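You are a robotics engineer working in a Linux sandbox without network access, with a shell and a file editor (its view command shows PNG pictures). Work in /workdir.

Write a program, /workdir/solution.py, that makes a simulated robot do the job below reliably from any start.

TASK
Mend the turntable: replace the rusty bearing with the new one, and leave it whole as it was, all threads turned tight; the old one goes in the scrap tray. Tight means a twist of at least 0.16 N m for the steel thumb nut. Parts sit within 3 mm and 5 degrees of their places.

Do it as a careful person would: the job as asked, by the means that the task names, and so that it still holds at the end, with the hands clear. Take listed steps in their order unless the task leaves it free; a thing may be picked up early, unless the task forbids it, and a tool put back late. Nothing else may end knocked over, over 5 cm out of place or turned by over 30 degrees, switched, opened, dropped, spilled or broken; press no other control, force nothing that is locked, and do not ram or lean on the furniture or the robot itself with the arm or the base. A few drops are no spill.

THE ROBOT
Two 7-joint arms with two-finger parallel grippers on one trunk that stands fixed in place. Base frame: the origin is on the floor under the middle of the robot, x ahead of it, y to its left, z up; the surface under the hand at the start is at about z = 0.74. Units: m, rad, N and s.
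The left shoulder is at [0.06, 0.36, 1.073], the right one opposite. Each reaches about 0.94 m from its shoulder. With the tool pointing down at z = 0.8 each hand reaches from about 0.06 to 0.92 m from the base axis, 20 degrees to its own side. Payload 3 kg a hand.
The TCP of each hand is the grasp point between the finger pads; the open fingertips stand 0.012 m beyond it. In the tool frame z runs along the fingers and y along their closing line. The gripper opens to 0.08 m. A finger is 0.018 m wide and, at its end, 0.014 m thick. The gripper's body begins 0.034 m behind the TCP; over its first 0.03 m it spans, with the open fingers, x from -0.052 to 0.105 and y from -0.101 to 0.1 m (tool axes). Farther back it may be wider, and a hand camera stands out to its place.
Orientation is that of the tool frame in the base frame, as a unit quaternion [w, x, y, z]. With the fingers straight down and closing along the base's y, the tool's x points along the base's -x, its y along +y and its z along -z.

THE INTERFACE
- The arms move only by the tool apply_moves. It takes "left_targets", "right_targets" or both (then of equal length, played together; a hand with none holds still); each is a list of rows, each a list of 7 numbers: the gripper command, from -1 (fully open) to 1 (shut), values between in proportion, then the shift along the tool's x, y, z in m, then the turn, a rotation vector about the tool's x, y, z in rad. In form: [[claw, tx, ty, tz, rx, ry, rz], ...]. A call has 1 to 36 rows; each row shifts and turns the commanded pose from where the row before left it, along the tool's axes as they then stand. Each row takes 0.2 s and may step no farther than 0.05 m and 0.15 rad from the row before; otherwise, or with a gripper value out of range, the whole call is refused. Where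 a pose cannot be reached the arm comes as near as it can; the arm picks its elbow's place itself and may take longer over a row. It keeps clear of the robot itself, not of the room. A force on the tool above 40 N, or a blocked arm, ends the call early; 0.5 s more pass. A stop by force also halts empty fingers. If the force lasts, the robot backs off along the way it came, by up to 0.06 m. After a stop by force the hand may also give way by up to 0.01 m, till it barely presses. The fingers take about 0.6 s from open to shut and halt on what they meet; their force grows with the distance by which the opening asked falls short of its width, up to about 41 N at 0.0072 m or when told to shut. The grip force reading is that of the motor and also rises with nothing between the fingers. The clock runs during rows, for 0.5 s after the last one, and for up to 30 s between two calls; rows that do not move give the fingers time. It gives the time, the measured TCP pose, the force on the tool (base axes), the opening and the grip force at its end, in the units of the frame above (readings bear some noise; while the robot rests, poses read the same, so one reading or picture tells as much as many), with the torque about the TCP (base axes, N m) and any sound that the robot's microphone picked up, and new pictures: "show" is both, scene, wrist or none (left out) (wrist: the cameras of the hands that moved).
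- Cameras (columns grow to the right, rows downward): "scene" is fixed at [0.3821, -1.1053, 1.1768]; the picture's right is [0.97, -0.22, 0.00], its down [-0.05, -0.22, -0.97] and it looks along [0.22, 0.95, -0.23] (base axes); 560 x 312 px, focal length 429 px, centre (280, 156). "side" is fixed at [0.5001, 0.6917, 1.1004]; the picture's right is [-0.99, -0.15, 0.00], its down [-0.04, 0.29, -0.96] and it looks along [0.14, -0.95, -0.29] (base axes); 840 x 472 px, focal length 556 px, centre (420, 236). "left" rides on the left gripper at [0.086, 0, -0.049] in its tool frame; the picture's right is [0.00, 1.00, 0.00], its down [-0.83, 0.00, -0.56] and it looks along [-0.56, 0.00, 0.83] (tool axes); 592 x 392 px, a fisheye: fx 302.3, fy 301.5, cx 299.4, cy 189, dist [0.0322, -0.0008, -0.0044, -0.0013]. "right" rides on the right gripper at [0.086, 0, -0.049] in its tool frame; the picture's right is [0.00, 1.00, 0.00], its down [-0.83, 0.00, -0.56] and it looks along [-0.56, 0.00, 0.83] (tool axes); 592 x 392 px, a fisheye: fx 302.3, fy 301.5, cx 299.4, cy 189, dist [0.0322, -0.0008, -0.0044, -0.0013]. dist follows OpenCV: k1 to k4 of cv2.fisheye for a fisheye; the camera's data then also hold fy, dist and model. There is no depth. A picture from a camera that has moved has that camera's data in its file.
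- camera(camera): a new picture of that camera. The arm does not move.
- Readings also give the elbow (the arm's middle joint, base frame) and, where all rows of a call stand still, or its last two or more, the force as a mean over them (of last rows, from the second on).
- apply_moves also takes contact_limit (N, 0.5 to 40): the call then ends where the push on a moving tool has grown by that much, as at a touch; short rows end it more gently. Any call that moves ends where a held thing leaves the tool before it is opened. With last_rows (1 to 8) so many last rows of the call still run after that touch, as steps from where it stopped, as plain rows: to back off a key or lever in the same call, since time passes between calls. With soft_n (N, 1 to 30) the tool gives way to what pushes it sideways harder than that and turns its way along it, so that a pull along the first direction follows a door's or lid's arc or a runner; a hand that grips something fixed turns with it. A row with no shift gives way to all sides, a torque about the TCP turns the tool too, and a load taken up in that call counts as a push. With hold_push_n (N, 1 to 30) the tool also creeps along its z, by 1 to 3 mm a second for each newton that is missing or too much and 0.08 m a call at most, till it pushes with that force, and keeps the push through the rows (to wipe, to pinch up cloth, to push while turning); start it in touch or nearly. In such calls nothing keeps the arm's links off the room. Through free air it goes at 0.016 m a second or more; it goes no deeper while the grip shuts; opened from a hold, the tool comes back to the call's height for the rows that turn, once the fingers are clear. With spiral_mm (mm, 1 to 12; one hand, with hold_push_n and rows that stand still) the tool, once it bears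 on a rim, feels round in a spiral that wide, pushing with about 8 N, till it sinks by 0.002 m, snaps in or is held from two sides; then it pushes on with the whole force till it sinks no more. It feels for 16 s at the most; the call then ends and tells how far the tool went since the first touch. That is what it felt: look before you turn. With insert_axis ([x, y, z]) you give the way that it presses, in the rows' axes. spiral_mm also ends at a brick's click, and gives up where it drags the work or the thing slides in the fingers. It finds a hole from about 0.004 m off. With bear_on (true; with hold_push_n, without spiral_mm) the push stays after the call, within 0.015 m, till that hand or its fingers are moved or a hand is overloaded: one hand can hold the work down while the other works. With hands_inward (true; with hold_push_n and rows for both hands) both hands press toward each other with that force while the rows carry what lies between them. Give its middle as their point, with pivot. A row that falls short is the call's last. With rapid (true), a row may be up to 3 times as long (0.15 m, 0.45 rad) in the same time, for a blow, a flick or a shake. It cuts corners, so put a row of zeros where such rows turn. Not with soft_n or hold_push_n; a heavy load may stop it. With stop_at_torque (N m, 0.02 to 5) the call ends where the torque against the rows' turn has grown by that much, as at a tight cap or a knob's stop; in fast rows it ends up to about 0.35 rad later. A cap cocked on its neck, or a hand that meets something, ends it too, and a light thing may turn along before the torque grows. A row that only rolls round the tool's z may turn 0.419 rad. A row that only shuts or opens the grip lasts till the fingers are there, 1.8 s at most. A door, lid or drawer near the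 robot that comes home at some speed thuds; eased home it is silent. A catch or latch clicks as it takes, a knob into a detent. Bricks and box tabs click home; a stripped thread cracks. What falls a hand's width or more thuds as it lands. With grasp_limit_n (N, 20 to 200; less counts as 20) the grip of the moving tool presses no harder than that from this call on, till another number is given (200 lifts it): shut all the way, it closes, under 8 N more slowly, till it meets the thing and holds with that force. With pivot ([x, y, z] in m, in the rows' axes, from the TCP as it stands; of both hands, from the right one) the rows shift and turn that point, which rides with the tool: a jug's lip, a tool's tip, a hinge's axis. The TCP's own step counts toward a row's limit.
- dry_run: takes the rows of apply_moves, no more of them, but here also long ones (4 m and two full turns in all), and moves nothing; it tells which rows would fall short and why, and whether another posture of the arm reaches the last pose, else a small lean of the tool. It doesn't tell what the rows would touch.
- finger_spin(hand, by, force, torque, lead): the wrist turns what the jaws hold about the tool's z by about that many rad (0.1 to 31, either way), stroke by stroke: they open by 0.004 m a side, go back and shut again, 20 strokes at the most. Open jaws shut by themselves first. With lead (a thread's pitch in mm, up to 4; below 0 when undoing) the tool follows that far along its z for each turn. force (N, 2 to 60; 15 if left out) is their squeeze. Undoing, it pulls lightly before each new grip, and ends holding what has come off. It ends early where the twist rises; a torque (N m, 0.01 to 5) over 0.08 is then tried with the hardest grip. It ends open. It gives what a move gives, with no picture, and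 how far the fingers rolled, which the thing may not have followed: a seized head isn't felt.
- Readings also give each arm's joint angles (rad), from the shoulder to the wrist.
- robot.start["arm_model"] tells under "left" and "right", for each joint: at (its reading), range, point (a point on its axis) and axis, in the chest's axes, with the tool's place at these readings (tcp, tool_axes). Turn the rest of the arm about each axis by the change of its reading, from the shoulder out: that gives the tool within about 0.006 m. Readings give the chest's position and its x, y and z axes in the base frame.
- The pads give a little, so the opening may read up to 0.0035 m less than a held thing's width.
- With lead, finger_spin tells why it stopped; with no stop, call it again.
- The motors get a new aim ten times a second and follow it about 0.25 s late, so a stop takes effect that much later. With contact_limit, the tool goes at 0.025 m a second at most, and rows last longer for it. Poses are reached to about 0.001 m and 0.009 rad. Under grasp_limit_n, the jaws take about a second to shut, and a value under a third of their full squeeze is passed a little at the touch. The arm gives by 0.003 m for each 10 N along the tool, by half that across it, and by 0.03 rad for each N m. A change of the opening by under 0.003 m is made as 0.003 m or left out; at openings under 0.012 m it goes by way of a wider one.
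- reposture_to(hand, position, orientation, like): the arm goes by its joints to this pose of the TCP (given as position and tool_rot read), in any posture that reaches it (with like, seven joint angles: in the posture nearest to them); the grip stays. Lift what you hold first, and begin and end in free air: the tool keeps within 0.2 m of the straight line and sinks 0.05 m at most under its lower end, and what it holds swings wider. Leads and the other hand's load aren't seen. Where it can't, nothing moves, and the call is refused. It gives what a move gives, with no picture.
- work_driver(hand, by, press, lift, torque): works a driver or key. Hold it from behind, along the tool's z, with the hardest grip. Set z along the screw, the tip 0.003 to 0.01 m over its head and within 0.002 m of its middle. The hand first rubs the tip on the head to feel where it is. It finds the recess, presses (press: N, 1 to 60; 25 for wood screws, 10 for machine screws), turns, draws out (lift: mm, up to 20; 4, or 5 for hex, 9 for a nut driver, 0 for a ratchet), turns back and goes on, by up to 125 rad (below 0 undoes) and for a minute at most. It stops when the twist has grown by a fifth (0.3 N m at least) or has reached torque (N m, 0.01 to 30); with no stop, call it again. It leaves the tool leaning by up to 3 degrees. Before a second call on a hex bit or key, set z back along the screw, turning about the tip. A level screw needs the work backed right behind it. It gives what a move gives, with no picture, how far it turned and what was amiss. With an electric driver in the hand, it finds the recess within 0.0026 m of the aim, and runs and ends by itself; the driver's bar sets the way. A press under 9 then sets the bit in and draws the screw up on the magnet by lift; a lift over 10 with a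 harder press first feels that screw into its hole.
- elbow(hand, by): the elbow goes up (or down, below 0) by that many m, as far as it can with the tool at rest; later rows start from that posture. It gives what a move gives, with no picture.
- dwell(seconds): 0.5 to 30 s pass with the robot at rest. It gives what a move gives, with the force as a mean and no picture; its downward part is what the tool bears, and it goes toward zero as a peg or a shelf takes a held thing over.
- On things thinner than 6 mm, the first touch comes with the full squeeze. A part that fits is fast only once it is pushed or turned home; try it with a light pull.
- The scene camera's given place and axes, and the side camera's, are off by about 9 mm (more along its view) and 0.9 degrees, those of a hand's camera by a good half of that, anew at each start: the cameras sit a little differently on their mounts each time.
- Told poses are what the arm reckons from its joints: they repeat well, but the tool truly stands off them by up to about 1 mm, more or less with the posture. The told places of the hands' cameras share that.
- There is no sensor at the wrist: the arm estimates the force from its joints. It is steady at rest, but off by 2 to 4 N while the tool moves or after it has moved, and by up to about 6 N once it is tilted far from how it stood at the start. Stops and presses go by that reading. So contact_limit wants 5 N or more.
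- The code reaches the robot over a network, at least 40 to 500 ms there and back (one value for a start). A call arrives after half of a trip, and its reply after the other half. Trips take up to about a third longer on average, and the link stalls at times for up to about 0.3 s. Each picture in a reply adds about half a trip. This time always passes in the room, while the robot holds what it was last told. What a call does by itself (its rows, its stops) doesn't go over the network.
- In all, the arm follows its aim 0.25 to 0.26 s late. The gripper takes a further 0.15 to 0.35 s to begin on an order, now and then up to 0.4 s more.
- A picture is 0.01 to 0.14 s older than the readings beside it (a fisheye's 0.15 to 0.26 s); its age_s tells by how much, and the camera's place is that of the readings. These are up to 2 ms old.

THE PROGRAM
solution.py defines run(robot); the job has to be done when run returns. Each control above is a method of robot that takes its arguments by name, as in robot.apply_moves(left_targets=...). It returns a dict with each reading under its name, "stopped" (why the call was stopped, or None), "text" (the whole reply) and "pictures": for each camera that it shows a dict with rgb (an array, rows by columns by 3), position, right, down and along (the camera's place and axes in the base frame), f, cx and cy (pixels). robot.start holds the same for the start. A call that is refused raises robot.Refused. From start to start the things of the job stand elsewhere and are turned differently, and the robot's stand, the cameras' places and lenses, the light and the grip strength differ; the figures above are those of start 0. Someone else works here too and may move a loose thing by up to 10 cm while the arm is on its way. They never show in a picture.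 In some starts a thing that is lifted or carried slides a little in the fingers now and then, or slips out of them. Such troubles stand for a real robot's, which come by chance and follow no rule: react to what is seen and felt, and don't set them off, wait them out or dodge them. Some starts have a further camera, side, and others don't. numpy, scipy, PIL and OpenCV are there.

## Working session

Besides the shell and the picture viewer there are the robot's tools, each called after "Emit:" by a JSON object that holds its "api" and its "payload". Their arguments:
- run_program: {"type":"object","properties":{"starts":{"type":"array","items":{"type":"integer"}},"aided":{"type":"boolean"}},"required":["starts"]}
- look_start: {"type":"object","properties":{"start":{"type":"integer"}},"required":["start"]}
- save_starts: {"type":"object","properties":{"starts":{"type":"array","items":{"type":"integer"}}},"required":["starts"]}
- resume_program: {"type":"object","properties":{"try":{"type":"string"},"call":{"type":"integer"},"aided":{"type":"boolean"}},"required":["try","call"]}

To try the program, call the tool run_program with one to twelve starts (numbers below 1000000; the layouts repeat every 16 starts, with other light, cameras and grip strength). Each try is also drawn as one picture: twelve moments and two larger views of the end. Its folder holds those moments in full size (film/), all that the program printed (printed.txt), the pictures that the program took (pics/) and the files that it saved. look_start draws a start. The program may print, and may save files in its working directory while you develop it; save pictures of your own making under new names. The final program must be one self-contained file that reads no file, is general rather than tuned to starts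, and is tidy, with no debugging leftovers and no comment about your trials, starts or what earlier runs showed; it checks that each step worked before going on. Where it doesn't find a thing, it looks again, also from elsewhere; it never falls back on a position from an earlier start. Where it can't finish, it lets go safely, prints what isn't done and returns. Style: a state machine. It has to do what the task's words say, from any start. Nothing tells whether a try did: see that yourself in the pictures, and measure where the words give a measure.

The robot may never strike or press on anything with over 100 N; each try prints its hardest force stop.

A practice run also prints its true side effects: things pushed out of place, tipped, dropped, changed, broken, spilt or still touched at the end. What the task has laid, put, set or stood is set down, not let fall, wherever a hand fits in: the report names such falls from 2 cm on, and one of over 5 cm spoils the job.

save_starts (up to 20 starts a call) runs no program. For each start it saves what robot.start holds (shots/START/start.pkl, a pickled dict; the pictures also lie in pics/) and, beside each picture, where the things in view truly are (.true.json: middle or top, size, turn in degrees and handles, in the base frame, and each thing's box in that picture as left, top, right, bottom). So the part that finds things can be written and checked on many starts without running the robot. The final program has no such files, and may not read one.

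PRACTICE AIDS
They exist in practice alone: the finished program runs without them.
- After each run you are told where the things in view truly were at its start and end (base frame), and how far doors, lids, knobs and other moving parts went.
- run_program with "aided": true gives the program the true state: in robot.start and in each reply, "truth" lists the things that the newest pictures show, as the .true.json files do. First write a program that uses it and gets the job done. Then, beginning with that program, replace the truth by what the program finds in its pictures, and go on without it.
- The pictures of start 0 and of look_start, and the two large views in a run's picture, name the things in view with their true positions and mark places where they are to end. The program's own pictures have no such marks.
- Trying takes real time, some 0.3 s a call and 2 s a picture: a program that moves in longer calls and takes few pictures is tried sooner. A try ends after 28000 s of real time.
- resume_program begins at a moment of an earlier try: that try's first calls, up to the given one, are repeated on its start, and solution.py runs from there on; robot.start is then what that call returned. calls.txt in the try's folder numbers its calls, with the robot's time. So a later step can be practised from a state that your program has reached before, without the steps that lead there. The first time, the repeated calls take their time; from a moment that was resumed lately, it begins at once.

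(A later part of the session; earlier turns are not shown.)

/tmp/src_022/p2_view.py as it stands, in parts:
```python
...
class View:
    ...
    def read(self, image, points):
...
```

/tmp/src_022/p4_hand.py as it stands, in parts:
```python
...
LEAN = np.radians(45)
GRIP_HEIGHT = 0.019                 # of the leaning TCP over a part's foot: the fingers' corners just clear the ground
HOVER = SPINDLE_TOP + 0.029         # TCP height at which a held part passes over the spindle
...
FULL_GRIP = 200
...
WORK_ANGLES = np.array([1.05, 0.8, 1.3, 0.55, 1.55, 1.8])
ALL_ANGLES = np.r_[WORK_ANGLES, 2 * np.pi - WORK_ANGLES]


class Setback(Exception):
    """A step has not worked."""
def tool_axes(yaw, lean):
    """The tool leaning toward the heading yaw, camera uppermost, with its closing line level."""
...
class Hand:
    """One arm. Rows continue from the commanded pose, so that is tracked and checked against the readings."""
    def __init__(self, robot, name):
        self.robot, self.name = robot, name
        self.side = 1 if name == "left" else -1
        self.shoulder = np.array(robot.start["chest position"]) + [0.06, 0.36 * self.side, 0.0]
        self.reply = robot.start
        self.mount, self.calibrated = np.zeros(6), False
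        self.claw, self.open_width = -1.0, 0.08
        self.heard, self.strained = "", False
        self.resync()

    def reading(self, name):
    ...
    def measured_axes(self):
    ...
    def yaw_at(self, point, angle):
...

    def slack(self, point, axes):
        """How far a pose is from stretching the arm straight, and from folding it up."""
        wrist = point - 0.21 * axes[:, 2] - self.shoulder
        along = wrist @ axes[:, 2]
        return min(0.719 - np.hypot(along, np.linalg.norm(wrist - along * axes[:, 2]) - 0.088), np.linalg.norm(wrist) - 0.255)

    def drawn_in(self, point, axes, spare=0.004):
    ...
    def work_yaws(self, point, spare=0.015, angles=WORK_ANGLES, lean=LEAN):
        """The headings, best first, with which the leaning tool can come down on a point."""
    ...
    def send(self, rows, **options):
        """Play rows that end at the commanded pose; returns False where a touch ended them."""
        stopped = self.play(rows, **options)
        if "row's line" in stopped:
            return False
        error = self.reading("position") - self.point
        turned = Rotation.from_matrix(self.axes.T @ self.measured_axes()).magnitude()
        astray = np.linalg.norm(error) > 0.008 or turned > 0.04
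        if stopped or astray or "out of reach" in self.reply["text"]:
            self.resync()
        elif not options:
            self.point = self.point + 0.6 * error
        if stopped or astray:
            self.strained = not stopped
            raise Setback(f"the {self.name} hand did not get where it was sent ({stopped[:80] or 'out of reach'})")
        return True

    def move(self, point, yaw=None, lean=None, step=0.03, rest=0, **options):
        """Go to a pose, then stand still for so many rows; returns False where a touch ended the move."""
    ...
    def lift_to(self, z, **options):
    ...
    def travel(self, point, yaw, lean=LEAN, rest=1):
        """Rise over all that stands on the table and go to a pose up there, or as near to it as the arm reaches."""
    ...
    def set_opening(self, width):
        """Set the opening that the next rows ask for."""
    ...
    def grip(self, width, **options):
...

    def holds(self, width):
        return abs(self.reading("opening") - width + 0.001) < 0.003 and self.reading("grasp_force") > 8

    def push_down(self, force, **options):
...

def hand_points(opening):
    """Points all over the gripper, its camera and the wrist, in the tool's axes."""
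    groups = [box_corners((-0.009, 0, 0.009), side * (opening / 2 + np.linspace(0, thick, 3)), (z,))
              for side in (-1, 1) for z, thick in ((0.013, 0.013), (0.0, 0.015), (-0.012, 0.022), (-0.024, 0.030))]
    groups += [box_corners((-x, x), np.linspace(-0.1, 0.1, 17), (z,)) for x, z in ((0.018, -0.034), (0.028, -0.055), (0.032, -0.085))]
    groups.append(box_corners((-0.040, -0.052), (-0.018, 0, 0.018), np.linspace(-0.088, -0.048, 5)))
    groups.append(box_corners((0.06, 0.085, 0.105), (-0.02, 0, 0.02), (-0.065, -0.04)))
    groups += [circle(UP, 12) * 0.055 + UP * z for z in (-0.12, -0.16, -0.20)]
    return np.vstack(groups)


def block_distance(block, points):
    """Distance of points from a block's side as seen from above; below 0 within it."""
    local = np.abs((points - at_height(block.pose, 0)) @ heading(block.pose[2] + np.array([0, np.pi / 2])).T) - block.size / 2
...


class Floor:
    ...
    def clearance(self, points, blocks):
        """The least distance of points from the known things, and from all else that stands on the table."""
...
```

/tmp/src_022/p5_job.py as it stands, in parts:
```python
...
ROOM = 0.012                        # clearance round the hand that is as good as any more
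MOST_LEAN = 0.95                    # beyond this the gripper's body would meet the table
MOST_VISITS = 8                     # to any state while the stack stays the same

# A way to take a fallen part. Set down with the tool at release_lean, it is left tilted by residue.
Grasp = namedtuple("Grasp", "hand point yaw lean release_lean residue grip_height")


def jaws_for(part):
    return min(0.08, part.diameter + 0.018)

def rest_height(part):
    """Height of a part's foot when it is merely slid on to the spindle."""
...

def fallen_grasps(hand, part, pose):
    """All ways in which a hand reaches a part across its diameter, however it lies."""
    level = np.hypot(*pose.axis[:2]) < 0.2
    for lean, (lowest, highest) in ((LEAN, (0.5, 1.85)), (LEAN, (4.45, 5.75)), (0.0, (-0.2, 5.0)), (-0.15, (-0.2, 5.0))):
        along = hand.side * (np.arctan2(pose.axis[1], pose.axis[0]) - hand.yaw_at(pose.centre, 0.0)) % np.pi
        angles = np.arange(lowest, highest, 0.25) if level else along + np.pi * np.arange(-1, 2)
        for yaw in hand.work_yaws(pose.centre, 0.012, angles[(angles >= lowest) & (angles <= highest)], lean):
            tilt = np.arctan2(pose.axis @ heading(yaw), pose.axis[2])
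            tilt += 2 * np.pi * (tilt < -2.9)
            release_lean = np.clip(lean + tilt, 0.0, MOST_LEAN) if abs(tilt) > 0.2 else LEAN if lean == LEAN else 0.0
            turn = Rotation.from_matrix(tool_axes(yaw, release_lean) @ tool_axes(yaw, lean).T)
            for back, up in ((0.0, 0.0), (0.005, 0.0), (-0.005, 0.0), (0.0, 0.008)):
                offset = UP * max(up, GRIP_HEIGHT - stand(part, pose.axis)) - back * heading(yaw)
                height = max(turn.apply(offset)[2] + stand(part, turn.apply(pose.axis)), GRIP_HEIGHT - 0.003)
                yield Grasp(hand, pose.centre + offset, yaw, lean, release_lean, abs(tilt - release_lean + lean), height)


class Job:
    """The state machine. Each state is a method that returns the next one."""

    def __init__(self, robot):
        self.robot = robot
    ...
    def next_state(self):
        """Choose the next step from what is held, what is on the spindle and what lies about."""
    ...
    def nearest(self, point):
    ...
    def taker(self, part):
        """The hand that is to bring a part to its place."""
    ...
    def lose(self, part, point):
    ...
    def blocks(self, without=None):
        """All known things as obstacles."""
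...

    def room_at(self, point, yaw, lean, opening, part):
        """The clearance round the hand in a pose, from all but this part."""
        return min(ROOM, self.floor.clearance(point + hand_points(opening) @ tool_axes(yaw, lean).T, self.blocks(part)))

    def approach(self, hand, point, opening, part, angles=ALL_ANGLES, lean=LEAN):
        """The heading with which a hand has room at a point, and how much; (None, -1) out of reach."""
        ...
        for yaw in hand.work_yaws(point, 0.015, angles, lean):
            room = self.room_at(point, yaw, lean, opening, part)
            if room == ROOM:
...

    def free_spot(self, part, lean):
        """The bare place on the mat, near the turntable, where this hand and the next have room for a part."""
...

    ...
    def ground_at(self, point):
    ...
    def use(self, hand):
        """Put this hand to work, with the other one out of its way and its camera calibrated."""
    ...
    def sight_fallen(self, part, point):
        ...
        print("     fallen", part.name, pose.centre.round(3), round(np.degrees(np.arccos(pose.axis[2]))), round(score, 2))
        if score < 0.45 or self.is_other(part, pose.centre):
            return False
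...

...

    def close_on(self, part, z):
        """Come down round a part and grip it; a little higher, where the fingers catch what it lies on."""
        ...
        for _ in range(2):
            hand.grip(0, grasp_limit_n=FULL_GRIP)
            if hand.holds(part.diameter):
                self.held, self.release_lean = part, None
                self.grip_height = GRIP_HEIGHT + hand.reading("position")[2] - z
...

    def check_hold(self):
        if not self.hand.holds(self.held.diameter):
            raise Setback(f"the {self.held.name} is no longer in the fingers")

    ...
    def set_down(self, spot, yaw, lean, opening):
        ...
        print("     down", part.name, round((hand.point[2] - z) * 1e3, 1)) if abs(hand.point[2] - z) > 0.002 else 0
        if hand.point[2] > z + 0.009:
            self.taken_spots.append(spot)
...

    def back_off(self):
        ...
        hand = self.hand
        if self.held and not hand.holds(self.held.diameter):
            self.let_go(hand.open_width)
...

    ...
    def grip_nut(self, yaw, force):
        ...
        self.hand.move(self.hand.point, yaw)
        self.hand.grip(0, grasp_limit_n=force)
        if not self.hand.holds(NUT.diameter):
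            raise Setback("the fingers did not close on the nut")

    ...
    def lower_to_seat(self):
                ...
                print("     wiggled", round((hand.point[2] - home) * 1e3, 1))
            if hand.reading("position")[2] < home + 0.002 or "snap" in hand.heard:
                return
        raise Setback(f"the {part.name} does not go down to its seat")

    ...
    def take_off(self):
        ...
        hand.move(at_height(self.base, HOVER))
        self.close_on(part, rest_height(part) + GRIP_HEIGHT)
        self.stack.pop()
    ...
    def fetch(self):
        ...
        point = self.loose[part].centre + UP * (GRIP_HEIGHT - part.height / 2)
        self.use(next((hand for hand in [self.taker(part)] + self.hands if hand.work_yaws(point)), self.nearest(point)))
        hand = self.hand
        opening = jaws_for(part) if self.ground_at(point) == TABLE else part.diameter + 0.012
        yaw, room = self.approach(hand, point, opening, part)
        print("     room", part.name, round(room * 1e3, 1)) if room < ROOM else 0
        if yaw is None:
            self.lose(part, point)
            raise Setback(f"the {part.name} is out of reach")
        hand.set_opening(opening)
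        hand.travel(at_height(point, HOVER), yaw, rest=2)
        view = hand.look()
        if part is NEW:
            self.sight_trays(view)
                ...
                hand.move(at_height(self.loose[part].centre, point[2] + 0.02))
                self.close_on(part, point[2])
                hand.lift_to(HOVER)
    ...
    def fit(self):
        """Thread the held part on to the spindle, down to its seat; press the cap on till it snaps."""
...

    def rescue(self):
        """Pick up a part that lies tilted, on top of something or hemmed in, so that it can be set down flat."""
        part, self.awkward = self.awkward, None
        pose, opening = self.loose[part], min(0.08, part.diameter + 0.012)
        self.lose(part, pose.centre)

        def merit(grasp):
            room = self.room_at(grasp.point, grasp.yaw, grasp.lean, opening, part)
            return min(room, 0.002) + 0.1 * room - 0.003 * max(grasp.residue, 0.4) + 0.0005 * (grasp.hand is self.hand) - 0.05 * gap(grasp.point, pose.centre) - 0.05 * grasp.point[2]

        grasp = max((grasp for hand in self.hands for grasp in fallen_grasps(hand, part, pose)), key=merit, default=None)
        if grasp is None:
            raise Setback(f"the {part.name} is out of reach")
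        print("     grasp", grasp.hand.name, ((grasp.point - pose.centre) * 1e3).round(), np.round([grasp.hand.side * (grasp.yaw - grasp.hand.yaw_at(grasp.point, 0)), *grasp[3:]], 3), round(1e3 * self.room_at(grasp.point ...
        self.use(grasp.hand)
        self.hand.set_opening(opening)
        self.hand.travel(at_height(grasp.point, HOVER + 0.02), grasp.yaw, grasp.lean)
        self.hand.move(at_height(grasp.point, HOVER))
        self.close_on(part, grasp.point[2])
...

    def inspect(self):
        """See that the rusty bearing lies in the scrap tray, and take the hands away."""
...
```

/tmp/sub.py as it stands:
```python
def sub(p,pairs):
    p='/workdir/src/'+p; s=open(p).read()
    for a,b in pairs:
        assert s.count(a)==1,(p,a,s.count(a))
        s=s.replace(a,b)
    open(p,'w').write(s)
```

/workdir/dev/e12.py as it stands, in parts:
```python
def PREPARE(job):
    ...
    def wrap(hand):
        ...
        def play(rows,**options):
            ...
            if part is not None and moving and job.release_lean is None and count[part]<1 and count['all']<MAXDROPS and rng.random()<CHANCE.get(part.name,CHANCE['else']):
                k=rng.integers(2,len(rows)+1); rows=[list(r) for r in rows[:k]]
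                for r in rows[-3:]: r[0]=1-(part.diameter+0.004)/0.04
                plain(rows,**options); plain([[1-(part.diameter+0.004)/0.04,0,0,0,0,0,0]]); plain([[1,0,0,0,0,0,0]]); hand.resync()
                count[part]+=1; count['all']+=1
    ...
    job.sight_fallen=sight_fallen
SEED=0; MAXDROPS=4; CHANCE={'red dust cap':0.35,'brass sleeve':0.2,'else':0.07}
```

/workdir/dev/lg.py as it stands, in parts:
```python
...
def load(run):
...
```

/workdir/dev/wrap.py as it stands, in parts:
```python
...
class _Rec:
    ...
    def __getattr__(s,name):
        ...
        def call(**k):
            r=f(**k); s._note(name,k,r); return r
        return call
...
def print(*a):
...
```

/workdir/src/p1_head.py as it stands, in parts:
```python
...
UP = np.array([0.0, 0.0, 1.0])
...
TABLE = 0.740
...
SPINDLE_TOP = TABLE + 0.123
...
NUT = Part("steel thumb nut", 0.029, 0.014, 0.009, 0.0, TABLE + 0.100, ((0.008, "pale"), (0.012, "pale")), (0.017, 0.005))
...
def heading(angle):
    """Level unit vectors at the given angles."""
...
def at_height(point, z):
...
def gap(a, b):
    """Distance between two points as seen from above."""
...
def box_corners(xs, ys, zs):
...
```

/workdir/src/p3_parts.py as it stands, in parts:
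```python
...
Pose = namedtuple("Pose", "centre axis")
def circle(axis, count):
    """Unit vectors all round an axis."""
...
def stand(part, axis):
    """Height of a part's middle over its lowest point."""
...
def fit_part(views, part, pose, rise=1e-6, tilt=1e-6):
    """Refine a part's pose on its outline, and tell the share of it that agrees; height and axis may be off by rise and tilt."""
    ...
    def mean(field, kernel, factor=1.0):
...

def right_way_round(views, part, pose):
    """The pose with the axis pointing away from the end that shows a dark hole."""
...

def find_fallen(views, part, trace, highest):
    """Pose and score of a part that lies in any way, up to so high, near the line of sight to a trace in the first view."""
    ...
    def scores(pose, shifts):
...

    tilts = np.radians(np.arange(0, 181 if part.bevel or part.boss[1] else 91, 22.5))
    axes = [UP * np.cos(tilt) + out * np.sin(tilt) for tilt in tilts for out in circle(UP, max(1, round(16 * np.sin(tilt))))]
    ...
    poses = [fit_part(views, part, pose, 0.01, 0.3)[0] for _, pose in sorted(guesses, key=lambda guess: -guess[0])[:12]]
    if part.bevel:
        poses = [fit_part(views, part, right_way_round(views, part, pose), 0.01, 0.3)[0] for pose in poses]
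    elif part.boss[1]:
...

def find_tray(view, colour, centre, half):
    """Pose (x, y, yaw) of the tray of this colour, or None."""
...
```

```bash
cd /workdir && cat > /tmp/e.py <<'E'
exec(open('/tmp/sub.py').read())
s=open('/workdir/src/p3_parts.py').read()
a=s.index('def right_way_round'); b=s.index('def find_fallen')
s=s[:a]+'''def looks_like_top(view, part, end, axis):
    """Above 0 where an end of a part shows no boss and, if its top is closed, no hole either."""
    if part.bevel:
        middle, rim = (np.median(view.read(view.rgb, end + circle(axis, 12) * radius).max(axis=1))
                       for radius in (part.bore / 6, (part.bore + part.diameter) / 4))
        return middle / (rim + 0.01) - 0.75
    radii = part.boss[0] / 2 + np.linspace(-0.002, 0.003, 7)
    light = view.read(view.rgb, end + circle(axis, 24) * radii[:, None, None]).mean(axis=2)
    roughness = np.percentile(np.abs(np.diff(light, 2, axis=0)).max(axis=0), 80) / (np.median(light) + 0.01)
    return 0.037 - min(roughness, 0.07)


def right_way_round(views, part, pose):
    """The pose with the axis pointing to the part's top; where both ends are alike, to the higher one."""
    centre, axis = pose
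    vote = axis[2]
    if part.bevel or part.boss[1]:
        facings = [(view.origin - centre) @ axis for view in views]
        vote = sum(facing * looks_like_top(view, part, centre + axis * np.copysign(part.height / 2, facing), axis)
                   for view, facing in zip(views, facings))
    return Pose(centre, axis * np.copysign(1, vote))


'''+s[b:]
a=s.index('    if part.bevel:\n        poses = ['); b=s.index('def find_tray')
s=s[:a]+'''    pose, score = max([(pose, float(scores(pose, np.zeros((1, 3)))[0])) for pose in poses], key=lambda fit: fit[1])
    return fit_part(views, part, right_way_round(views, part, pose), 0.01, 0.3)[0], score


'''+s[b:]
s=s.replace('181 if part.bevel or part.boss[1] else 91','181 if part.bevel else 91')
open('/workdir/src/p3_parts.py','w').write(s)
E
python3 /tmp/e.py; python3 /tmp/z2.py "(0.017,0.005)"; python3 /tmp/b.py
```

```text
(0.017, 0.005)
 sc 0.66 [-0.9  0.3  3.1] tilt 179/180 2.7s
 sc 0.67 [-0.   0.3  2.6] tilt 177/180 2.6s
 sc 0.63 [-1.4 -0.6  2.9] tilt 177/180 2.8s
 sc 0.64 [-0.3  0.1  2.2] tilt 177/180 2.8s
 sc 0.51 [-0.3  0.7  2. ] tilt 2/0 1.9s
 sc 0.67 [-0.2 -1.2  1.6] tilt 0/0 1.9s
 sc 0.62 [-0.4  0.6  2.4] tilt 0/0 2.5s
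 sc 0.59 [-0.2  0.2  2.8] tilt 6/0 2.0s
 sc 0.45 [0.1 0.4 2.2] tilt 62/62 1.8s
 sc 0.68 [-1.2 -1.1  2.9] tilt 176/180 1.8s
 sc 0.61 [-0.2  0.7  2.3] tilt 178/180 1.8s
0 dex disc 0/2 0/2 0/1 0/2 0/1 sc 0.61 [-0.3  0.1  1.9] tilt 2/0 1.9s 
1 dex disc 1/2 1/2 2/3 0/1 0/1 sc 0.57 [1.4 1.1 0.8] tilt 2/0 2.6s 
2 dex disc 0/6 0/9 0/6 0/6 0/5 sc 0.69 [-0.4 -0.   1.7] tilt 2/0 2.5s 
3 dex disc 0/3 0/4 0/1 0/6 0/3 sc 0.73 [-0.1  1.   1.3] tilt 1/0 2.7s 
4 dex disc 1/2 0/4 0/4 0/4 0/2 sc 0.70 [-0.4  1.5  1.3] tilt 26/25 2.6s 
5 dex disc 0/7 0/6 0/4 1/5 1/3 sc 0.51 [0.4 0.6 2.1] tilt 89/90 2.1s 
6 dex disc 1/2 0/4 0/4 1/3 0/2 sc 0.69 [-0.1  0.3  2.3] tilt 59/58 2.4s 
7 dex disc 0/1 0/2 0/1 0/2 0/1 sc 0.57 [-0.2 -0.6  2. ] tilt 27/25 2.5s 
8 dex disc 1/4 0/9 0/6 0/8 0/3 sc 0.71 [-0.7  1.2  1.6] tilt 15/16 1.6s 
9 dex disc 0/5 0/6 0/7 0/4 0/4 sc 0.72 [-1.1 -1.2  1.9] tilt 1/0 1.9s 
10 e collar 0/2 0/2 0/2 0/2 0/2 sc 0.87 [-1.2 -0.3  2.3] tilt 1/0 1.4s 
11 e collar 0/2 0/2 0/1 0/1 0/2 sc 0.88 [-1.9 -0.5  2.9] tilt 0/0 1.4s 
12 e collar 0/2 0/2 0/2 0/2 0/2 sc 0.90 [-0.2  0.3  1.8] tilt 0/0 1.4s 
13 e collar 0/2 0/2 -/3 -/3 1/3 sc 0.85 [-0.8  1.   2.4] tilt 1/0 2.4s 
14 e collar 0/2 0/2 0/1 0/2 0/2 sc 0.81 [-0.3  0.4  2.5] tilt 0/0 1.5s 
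15 e collar 0/3 0/3 0/3 0/3 0/3 sc 0.89 [ 0.6 -0.1  3.1] tilt 1/0 1.9s 
16 e collar 0/1 0/2 0/1 0/2 0/2 sc 0.88 [-0.4  1.   2.4] tilt 0/0 1.4s 
17 e collar 0/2 0/1 0/1 0/1 0/1 sc 0.90 [-1.1  0.1  2.6] tilt 0/0 1.9s 
18 s sleeve 0/3 0/2 0/2 -/2 0/3 sc 0.79 [-1.3  0.3  2.3] tilt 2/0 1.7s 
19 s sleeve 0/3 0/2 0/2 0/2 0/3 sc 0.80 [-1.   0.9  1.9] tilt 0/0 2.2s 
20 s sleeve 0/3 0/1 0/1 0/1 0/1 sc 0.77 [-0.1  1.7  0.6] tilt 1/0 2.1s 
21 s sleeve 0/2 0/2 0/2 0/2 0/2 sc 0.78 [0.2 0.9 1.9] tilt 1/0 1.8s 
22 s sleeve 0/2 -/1 0/1 0/1 0/1 sc 0.47 [ 1.6 -0.9  0.1] tilt 81/12 1.4s <<<<
23 s sleeve -/0 0/2 0/1 0/2 0/1 sc 0.75 [-0.3 -0.3  1.9] tilt 89/90 1.7s 
24 s sleeve 0/5 0/6 0/2 0/2 0/4 sc 0.71 [-1.1 -1.5  3. ] tilt 89/90 2.0s 
25 s sleeve 0/6 0/3 0/2 0/2 0/3 sc 0.73 [ 0.5 -0.1  1.4] tilt 89/90 1.4s 
26 s sleeve 0/1 0/1 0/1 0/1 0/1 sc 0.65 [ 0.6 -0.2  2. ] tilt 89/90 1.5s 
27 dust cap 0/6 0/5 0/5 0/4 0/5 sc 0.82 [-0.5  0.5  2.5] tilt 0/0 2.2s 
28 dust cap 0/6 0/6 0/5 0/6 0/5 sc 0.87 [0.1 0.7 1.5] tilt 1/0 2.3s 
29 dust cap 0/7 0/7 0/7 0/7 0/7 sc 0.66 [0.6 0.  2.6] tilt 1/0 2.3s 
30 dust cap 0/9 0/7 0/7 0/6 0/6 sc 0.82 [ 0.1 -0.2  1.4] tilt 90/88 2.4s 
31 dust cap 0/6 0/6 0/3 0/6 0/7 sc 0.84 [0.5 1.5 1.3] tilt 88/90 2.2s 
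32 dust cap 0/4 0/4 0/1 0/4 0/3 sc 0.85 [-0.5 -0.4  2.2] tilt 132/135 2.2s 
33 dust cap -/3 0/4 0/3 0/4 0/4 sc 0.87 [-1.1 -0.6  2.4] tilt 131/135 1.4s 
34 dust cap -/9 0/8 0/4 0/7 0/8 sc 0.89 [-0.9  1.1  1.9] tilt 178/180 1.4s 
35  bearing 0/16 0/21 0/11 0/16 0/18 sc 0.80 [-0.3  1.2  1.6] tilt 1/0 2.1s 
36  bearing 0/13 1/14 1/13 0/13 0/4 sc 0.79 [-0.5  0.3  2.5] tilt 6/0 1.4s 
37  bearing 0/7 0/8 0/11 0/9 0/5 sc 0.80 [-1.   1.1  2.3] tilt 1/0 1.8s 
38  bearing 0/10 0/10 0/7 0/9 0/7 sc 0.79 [-0.7  0.1  1.1] tilt 5/6 2.1s 
39  bearing 0/15 0/17 0/12 0/11 0/12 sc 0.83 [-0.8 -0.   1.1] tilt 24/23 1.3s 
40  bearing 0/12 1/14 0/13 0/13 0/7 sc 0.67 [-0.4  0.6  2. ] tilt 87/90 1.6s 
41  bearing 0/8 0/8 0/14 0/12 1/6 sc 0.81 [-0.5  1.   0.7] tilt 2/0 1.5s 
42 humb nut 0/24 0/24 0/19 0/22 0/24 sc 0.67 [-0.3 -1.2  1.7] tilt 1/0 2.9s 
43 humb nut 0/10 0/21 2/18 0/21 0/16 sc 0.62 [0.  0.5 2.6] tilt 3/0 2.7s 
44 humb nut 1/21 0/22 0/21 0/21 0/18 sc 0.60 [-0.2 -0.2  3. ] tilt 9/0 2.0s 
45 humb nut 6/12 1/20 0/25 -/18 5/19 sc 0.45 [0.1 0.4 2.2] tilt 62/62 2.1s 
46 humb nut 0/10 0/15 0/14 0/12 0/18 sc 0.68 [-1.1 -1.1  2.9] tilt 3/0 1.8s 
47 humb nut 0/13 0/16 0/18 1/21 0/20 sc 0.62 [-0.2  0.7  2.3] tilt 1/0 2.3s 
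48  platter -/10 0/9 0/3 0/9 0/8 sc 0.80 [0.6 0.5 1.9] tilt 0/0 2.0s 
49  platter 0/5 0/7 0/8 0/8 0/7 sc 0.86 [-0.5  0.1  0.8] tilt 18/19 2.5s 
50  platter -/6 1/10 0/10 -/6 1/6 sc 0.82 [-1.  -0.4  1.9] tilt 57/57 2.6s 
51  platter 0/6 0/10 0/7 0/8 0/12 sc 0.83 [-0.3 -0.2  1.8] tilt 0/0 2.8s 
52  platter 0/7 0/8 0/9 0/10 0/7 sc 0.79 [-1.4 -1.   1.8] tilt 0/0 2.7s 
53  platter 0/6 0/7 0/7 0/8 0/9 sc 0.81 [0.9 1.5 0.4] tilt 0/0 2.7s 
54  platter 0/5 0/9 0/10 0/11 0/7 sc 0.79 [-0.7  0.1  1.7] tilt 1/0 2.0s 
55  platter 0/8 0/9 0/11 0/9 0/6 sc 0.80 [-0.9  1.4  1.1] tilt 0/0 2.8s 
56  platter 0/6 0/3 0/8 0/4 0/5 sc 0.87 [ 0.3 -0.2  2.1] tilt 1/0 2.0s 
57  platter 1/4 0/8 0/11 0/11 0/6 sc 0.84 [0.2 0.9 1.3] tilt 0/0 2.3s 
```

```bash
cd /workdir && cat > /tmp/e.py <<'E'
exec(open('/tmp/sub.py').read())
sub('p4_hand.py',[
('np.linalg.norm(error) > 0.008 or turned','np.linalg.norm(error) > 0.012 or turned'),
('''    def slack(self, point, axes):
        """How far a pose is from stretching the arm straight, and from folding it up."""
        wrist = point - 0.21 * axes[:, 2] - self.shoulder
        along = wrist @ axes[:, 2]
        return min(0.719 - np.hypot(along, np.linalg.norm(wrist - along * axes[:, 2]) - 0.088), np.linalg.norm(wrist) - 0.255)
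''','''    def wrist(self, point, axes):
        """The wrist's middle in a pose: behind the gripper, and set off from its axis toward the shoulder."""
        inward = np.cross(np.cross(axes[:, 2], self.shoulder - point), axes[:, 2])
        return point - 0.21 * axes[:, 2] + 0.088 * inward / np.linalg.norm(inward)

    def slack(self, point, axes):
        """How far a pose is from stretching the arm straight, and from folding it up."""
        return min(0.719 - np.linalg.norm(self.wrist(point, axes) - self.shoulder),
                   np.linalg.norm(point - 0.21 * axes[:, 2] - self.shoulder) - 0.255)

    def body(self, point, axes, opening):
        """Points all over the gripper and its camera in a pose, and over the underside of the wrist."""
        groups = [box_corners((-0.009, 0, 0.009), side * (opening / 2 + np.linspace(0, thick, 3)), (z,))
                  for side in (-1, 1) for z, thick in ((0.013, 0.013), (0.0, 0.015), (-0.012, 0.022), (-0.024, 0.030))]
        groups += [box_corners((-x, x), np.linspace(-0.1, 0.1, 17), (z,)) for x, z in ((0.018, -0.034), (0.028, -0.055), (0.032, -0.085))]
        groups.append(box_corners((-0.040, -0.052), (-0.018, 0, 0.018), np.linspace(-0.088, -0.048, 5)))
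        groups.append(box_corners((0.06, 0.085, 0.105), (-0.02, 0, 0.02), (-0.065, -0.04)))
        links = [point - back * axes[:, 2] + 0.055 * BOWL for back in (0.13, 0.17, 0.21)]
        return np.vstack([point + np.vstack(groups) @ axes.T, *links, self.wrist(point, axes) + 0.065 * BOWL])
'''),
('''ALL_ANGLES = np.r_[WORK_ANGLES, 2 * np.pi - WORK_ANGLES]
''','''ALL_ANGLES = np.r_[WORK_ANGLES, 2 * np.pi - WORK_ANGLES]
# Points on the lower half of a unit ball.
BOWL = np.vstack([circle(UP, 1 + round(24 * np.sin(tilt))) * np.sin(tilt) - UP * np.cos(tilt) for tilt in np.linspace(0, np.pi / 2, 7)])
'''),
('''        self.claw, self.open_width = -1.0, 0.08
''','''        self.claw, self.open_width, self.held_width = -1.0, 0.08, 0.0
'''),
('''    def holds(self, width):
        return abs(self.reading("opening") - width + 0.001) < 0.003 and self.reading("grasp_force") > 8
''','''    def shut_on(self, width, force=FULL_GRIP):
        """Shut the fingers; returns whether they hold something of this width."""
        self.held_width = width
        self.grip(0, grasp_limit_n=force)
        return self.holds()

    def holds(self):
        return abs(self.reading("opening") - self.held_width + 0.001) < 0.003 and self.reading("grasp_force") > 8
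''')])
s=open('/workdir/src/p4_hand.py').read()
a=s.index('def hand_points'); b=s.index('def block_distance')
s=s[:a]+s[b:]
open('/workdir/src/p4_hand.py','w').write(s)

s=open('/workdir/src/p5_job.py').read()
a=s.index('def fallen_grasps'); b=s.index('class Job')
s=s[:a]+'''def fallen_grasps(hand, part, pose):
    """All ways in which a hand reaches a part, however it lies: across its diameter or, on its side, also by its ends."""
    centre, axis = pose
    along = hand.side * (np.arctan2(axis[1], axis[0]) - hand.yaw_at(centre, 0.0)) % np.pi
    ways = [(angle, part.diameter) for angle in (np.arange(0, 5.8, 0.25) if abs(axis[2]) > 0.98 else along + np.pi * np.arange(-1, 2))]
    ways += [(angle, part.height) for angle in along + np.pi * np.arange(-1.5, 2) if abs(axis[2]) < 0.2]
    for (angle, width), (lean, lowest, highest) in product(ways, RESCUE_POSTURES):
        for yaw in hand.work_yaws(centre, 0.012, [angle] if lowest <= angle <= highest else [], lean):
            tilt = np.arctan2(axis @ heading(yaw), axis[2]) if width == part.diameter else 0.0
            tilt += 2 * np.pi * (tilt < -2.9)
            release_lean = np.clip(lean + tilt * (abs(tilt) > 0.2), 0.0, MOST_LEAN)
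            turn = Rotation.from_matrix(tool_axes(yaw, release_lean) @ tool_axes(yaw, lean).T)
            for back, up in ((0.0, 0.0), (0.005, 0.0), (-0.005, 0.0), (0.0, 0.008)):
                offset = UP * max(up, GRIP_HEIGHT - stand(part, axis)) - back * heading(yaw)
                height = max(turn.apply(offset)[2] + stand(part, turn.apply(axis)), GRIP_HEIGHT - 0.003)
                yield Grasp(hand, centre + offset, yaw, lean, width, release_lean, height, np.arccos(np.clip(turn.apply(axis)[2], -1, 1)))


'''+s[b:]
a=s.index('    def rescue(self)'); b=s.index('    def inspect')
s=s[:a]+'''    def rescue(self):
        """Pick up a part that lies tilted, on top of something or hemmed in, so that it can be set down flat."""
        part, self.awkward = self.awkward, None
        pose = self.loose[part]
        self.lose(part, pose.centre)
        grasp = self.best_grasp(part, pose)
        self.use(grasp.hand)
        self.hand.set_opening(grasp.width + RESCUE_PLAY)
        self.hand.travel(at_height(grasp.point, HOVER + 0.02), grasp.yaw, grasp.lean)
        self.hand.move(at_height(grasp.point, HOVER))
        self.close_on(part, grasp.point[2], grasp.width)
        del self.lost[part]
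        self.release_lean, self.grip_height = grasp.release_lean, grasp.grip_height
        self.hand.lift_to(HOVER + 0.02, step=0.015)
        self.check_hold()
        return self.next_state()

'''+s[b:]
open('/workdir/src/p5_job.py','w').write(s)
sub('p5_job.py',[
('''MOST_VISITS = 8                     # to any state while the stack stays the same

# A way to take a fallen part. Set down with the tool at release_lean, it is left tilted by residue.
Grasp = namedtuple("Grasp", "hand point yaw lean release_lean residue grip_height")
''','''MOST_VISITS = 8                     # to any state while the stack stays the same
# Postures in which a fallen part can be taken: the tool's lean, and its first and last heading.
RESCUE_POSTURES = ((LEAN, 0.5, 1.85), (LEAN, 4.45, 5.75), (0.0, -0.2, 5.0), (-0.15, -0.2, 5.0), (-0.4, -0.2, 5.0))
RESCUE_PLAY = 0.012

# A way to take a fallen part. Set down with the tool at release_lean, it is left tilted by residue.
Grasp = namedtuple("Grasp", "hand point yaw lean width release_lean grip_height residue")
'''),
('''    def room_at(self, point, yaw, lean, opening, part):
        """The clearance round the hand in a pose, from all but this part."""
        return min(ROOM, self.floor.clearance(point + hand_points(opening) @ tool_axes(yaw, lean).T, self.blocks(part)))
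''','''    def room_at(self, hand, point, yaw, lean, opening, part):
        """The clearance round a hand in a pose, from all but this part."""
        return min(ROOM, self.floor.clearance(hand.body(point, tool_axes(yaw, lean), opening), self.blocks(part)))
'''),
('room = self.room_at(point, yaw, lean, opening, part)','room = self.room_at(hand, point, yaw, lean, opening, part)'),
('''    def free_spot(self''','''    def best_grasp(self, part, pose):
        """The way to take a fallen part that has room first of all, then rights it best and grips it nearest to its middle."""
        rated = []
        for grasp in (grasp for hand in self.hands for grasp in fallen_grasps(hand, part, pose)):
            room = self.room_at(grasp.hand, grasp.point, grasp.yaw, grasp.lean, grasp.width + RESCUE_PLAY, part)
            cost = 0.003 * max(grasp.residue, 0.4) + 0.05 * (gap(grasp.point, pose.centre) + grasp.point[2]) + 0.0005 * (grasp.hand is not self.hand)
            if room > -0.004:
                rated.append((min(room, 0.002) + 0.1 * room - cost, grasp))
        if not rated:
            raise Setback(f"no hand can get at the {part.name}")
        grasp = max(rated, key=lambda pair: pair[0])[1]
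        print("     grasp", grasp.hand.name, ((grasp.point - pose.centre) * 1e3).round(), np.round([grasp.hand.side * (grasp.yaw - grasp.hand.yaw_at(grasp.point, 0)), *grasp[3:]], 3), round(1e3 * self.room_at(grasp.hand, grasp.point, grasp.yaw, grasp.lean, grasp.width + RESCUE_PLAY, part), 1))
        return grasp

    def free_spot(self'''),
('score < 0.45 or self.is_other','score < 0.42 or self.is_other'),
('''    def close_on(self, part, z):''','''    def close_on(self, part, z, width):'''),
('''            hand.grip(0, grasp_limit_n=FULL_GRIP)
            if hand.holds(part.diameter):
''','''            if hand.shut_on(width):
'''),
('if not self.hand.holds(self.held.diameter):\n            raise Setback(f"the {self.held.name} is no','if not self.hand.holds():\n            raise Setback(f"the {self.held.name} is no'),
('if self.held and not hand.holds(self.held.diameter):','if self.held and not hand.holds():'),
('''        self.hand.grip(0, grasp_limit_n=force)
        if not self.hand.holds(NUT.diameter):
''','''        if not self.hand.shut_on(NUT.diameter, force):
'''),
('self.close_on(part, rest_height(part) + GRIP_HEIGHT)','self.close_on(part, rest_height(part) + GRIP_HEIGHT, part.diameter)'),
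('self.close_on(part, point[2])','self.close_on(part, point[2], part.diameter)'),
('if hand.point[2] > z + 0.009:','if hand.point[2] > z + 0.015:'),
])
E
python3 /tmp/e.py; ./build.sh; cat > /tmp/w.py <<'E'
exec(open('/workdir/dev/off.py').read())
class R: pass
res=[]; nut=[]
for f in sorted(glob.glob('/workdir/runs/02[02]*/log.pkl')):
    log=pickle.load(open(f,'rb')); r=R(); r.start=log[0][2]; H={n:Hand(r,n) for n in('left','right')}
    best=(1,)
    for i,(n,k,e,tag) in enumerate(log):
        if n!='apply_moves' or e['job']['base'] is None: continue
        h='left' if 'left_targets' in k else 'right'; H[h].reply=e
        w=H[h].wrist(H[h].reading('position'),H[h].measured_axes())
        d=np.linalg.norm(w-at_height(e['job']['base'],SPINDLE_TOP))
        best=min(best,(round(d,3),i,round(w[2],3),tag[:20]))
        if 'lower_to_seat' in tag and 'nut' in e['job']['held']: nut.append((f.split('/')[-2],round(H[h].reading('position')[2]-rest_height(NUT)-GRIP_HEIGHT,4),bool(e['stopped'])))
    print(f.split('/')[-2],best)
print(nut)
E
python3 /tmp/w.py
```

```text
020_start102 (np.float64(0.19), 151, np.float64(0.936), 'take_off/close_on/fe')
020_start103 (np.float64(0.137), 156, np.float64(0.88), 'scrap/set_down/lift_')
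020_start104 (np.float64(0.078), 168, np.float64(0.908), 'fetch/close_on/feel_')
020_start105 (np.float64(0.189), 155, np.float64(0.939), 'take_off/close_on/gr')
020_start106 (np.float64(0.113), 168, np.float64(0.941), 'fetch/close_on/feel_')
020_start107 (np.float64(0.191), 151, np.float64(0.933), 'take_off/close_on/fe')
020_start108 (np.float64(0.19), 179, np.float64(0.931), 'fit/grip/play')
020_start109 (np.float64(0.191), 154, np.float64(0.932), 'take_off/close_on/fe')
020_start110 (np.float64(0.16), 205, np.float64(0.877), 'fetch/close_on/feel_')
020_start111 (np.float64(0.191), 151, np.float64(0.934), 'take_off/close_on/fe')
020_start97 (np.float64(0.051), 173, np.float64(0.906), 'fetch/close_on/feel_')
020_start99 (np.float64(0.187), 158, np.float64(0.907), 'scrap/set_down/lift_')
022_start0 (np.float64(0.145), 243, np.float64(0.906), 'fetch/close_on/grip/')
022_start1 (np.float64(0.051), 254, np.float64(0.906), 'fetch/close_on/ease_')
022_start2 (np.float64(0.19), 195, np.float64(0.933), 'fit/let_go/grip/play')
022_start3 (np.float64(0.186), 207, np.float64(0.909), 'scrap/set_down/lift_')
022_start4 (np.float64(0.172), 175, np.float64(0.902), 'park/set_down/lift_t')
022_start5 (np.float64(0.129), 252, np.float64(0.878), 'fetch/close_on/ease_')
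[('022_start0', np.float64(-0.0002), True), ('022_start1', np.float64(-0.0029), False), ('022_start2', np.float64(-0.004), False), ('022_start3', np.float64(0.0004), True), ('022_start5', np.float64(0.001), True)]
```

```bash
cd /workdir && cat > /tmp/e.py <<'E'
exec(open('/tmp/sub.py').read())
sub('p5_job.py',[
('''        self.use(next((hand for hand in [self.taker(part)] + self.hands if hand.work_yaws(point)), self.nearest(point)))
        hand = self.hand
        opening = jaws_for(part) if self.ground_at(point) == TABLE else part.diameter + 0.012
        yaw, room = self.approach(hand, point, opening, part)
        print("     room", part.name, round(room * 1e3, 1)) if room < ROOM else 0
        if yaw is None:
            self.lose(part, point)
            raise Setback(f"the {part.name} is out of reach")
        hand.set_opening(opening)
''','''        opening = jaws_for(part) if self.ground_at(point) == TABLE else part.diameter + 0.012
        ways = [(hand, *self.approach(hand, point, opening, part)) for hand in [self.taker(part)] + self.hands]
        hand, yaw, room = max(ways, key=lambda way: min(way[2], 0.002))
        print("     room", part.name, hand.name, round(room * 1e3, 1)) if room < ROOM or hand is not self.taker(part) else 0
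        if yaw is None:
            self.awkward = part
            return self.rescue
        self.use(hand)
        hand.set_opening(opening)
'''),
('''            if hand.reading("position")[2] < home + 0.002 or "snap" in hand.heard:
''','''            if part is NUT and hand.reading("position")[2] < home - 0.0025:
                raise Setback("the nut does not come to rest on its thread")
            if hand.reading("position")[2] < home + 0.002 or "snap" in hand.heard:
''')])
s=open('/workdir/dev/wrap.py').read()
s=s.replace("            r=f(**k); s._note","            if len(s.log)>globals().get('MAXCALLS',900): raise RuntimeError('too many calls')\n            r=f(**k); s._note")
open('/workdir/dev/wrap.py','w').write(s)
s=open('/workdir/dev/e12.py').read()
s=s.replace("SEED=0; MAXDROPS=4; CHANCE={'red dust cap':0.35,'brass sleeve':0.2,'else':0.07}","SEED=1; MAXDROPS=3; MAXCALLS=620; CHANCE={'steel thumb nut':0.6,'brass sleeve':0.1,'else':0.07}")
s=s.replace("k=rng.integers(2,len(rows)+1);","k=rng.integers(2,len(rows)+1)\n                if hand.point[2]<0.80 and 'park' in REC.log[-1][3]: return plain(rows,**options)\n               ")
open('/workdir/dev/e12.py','w').write(s)
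E
python3 /tmp/e.py; ./build.sh dev/e12.py; tail -16 dev/e12.py
```

```text
            if part is not None and moving and job.release_lean is None and count[part]<1 and count['all']<MAXDROPS and rng.random()<CHANCE.get(part.name,CHANCE['else']):
                k=rng.integers(2,len(rows)+1)
                if hand.point[2]<0.80 and 'park' in REC.log[-1][3]: return plain(rows,**options)
                rows=[list(r) for r in rows[:k]]
                for r in rows[-3:]: r[0]=1-(part.diameter+0.004)/0.04
                plain(rows,**options); plain([[1-(part.diameter+0.004)/0.04,0,0,0,0,0,0]]); plain([[1,0,0,0,0,0,0]]); hand.resync()
                count[part]+=1; count['all']+=1
                raise Setback('induced drop of %s at %s'%(part.name,hand.point.round(3)))
            return plain(rows,**options)
        hand.play=play
    for hand in job.hands: wrap(hand)
    plain=job.sight_fallen
    def sight_fallen(part,point):
        r=plain(part,point); t=REC.truth[part.name]; print('        truly',t['centre'],t['tilt']); return r
    job.sight_fallen=sight_fallen
SEED=1; MAXDROPS=3; MAXCALLS=620; CHANCE={'steel thumb nut':0.6,'brass sleeve':0.1,'else':0.07}
```

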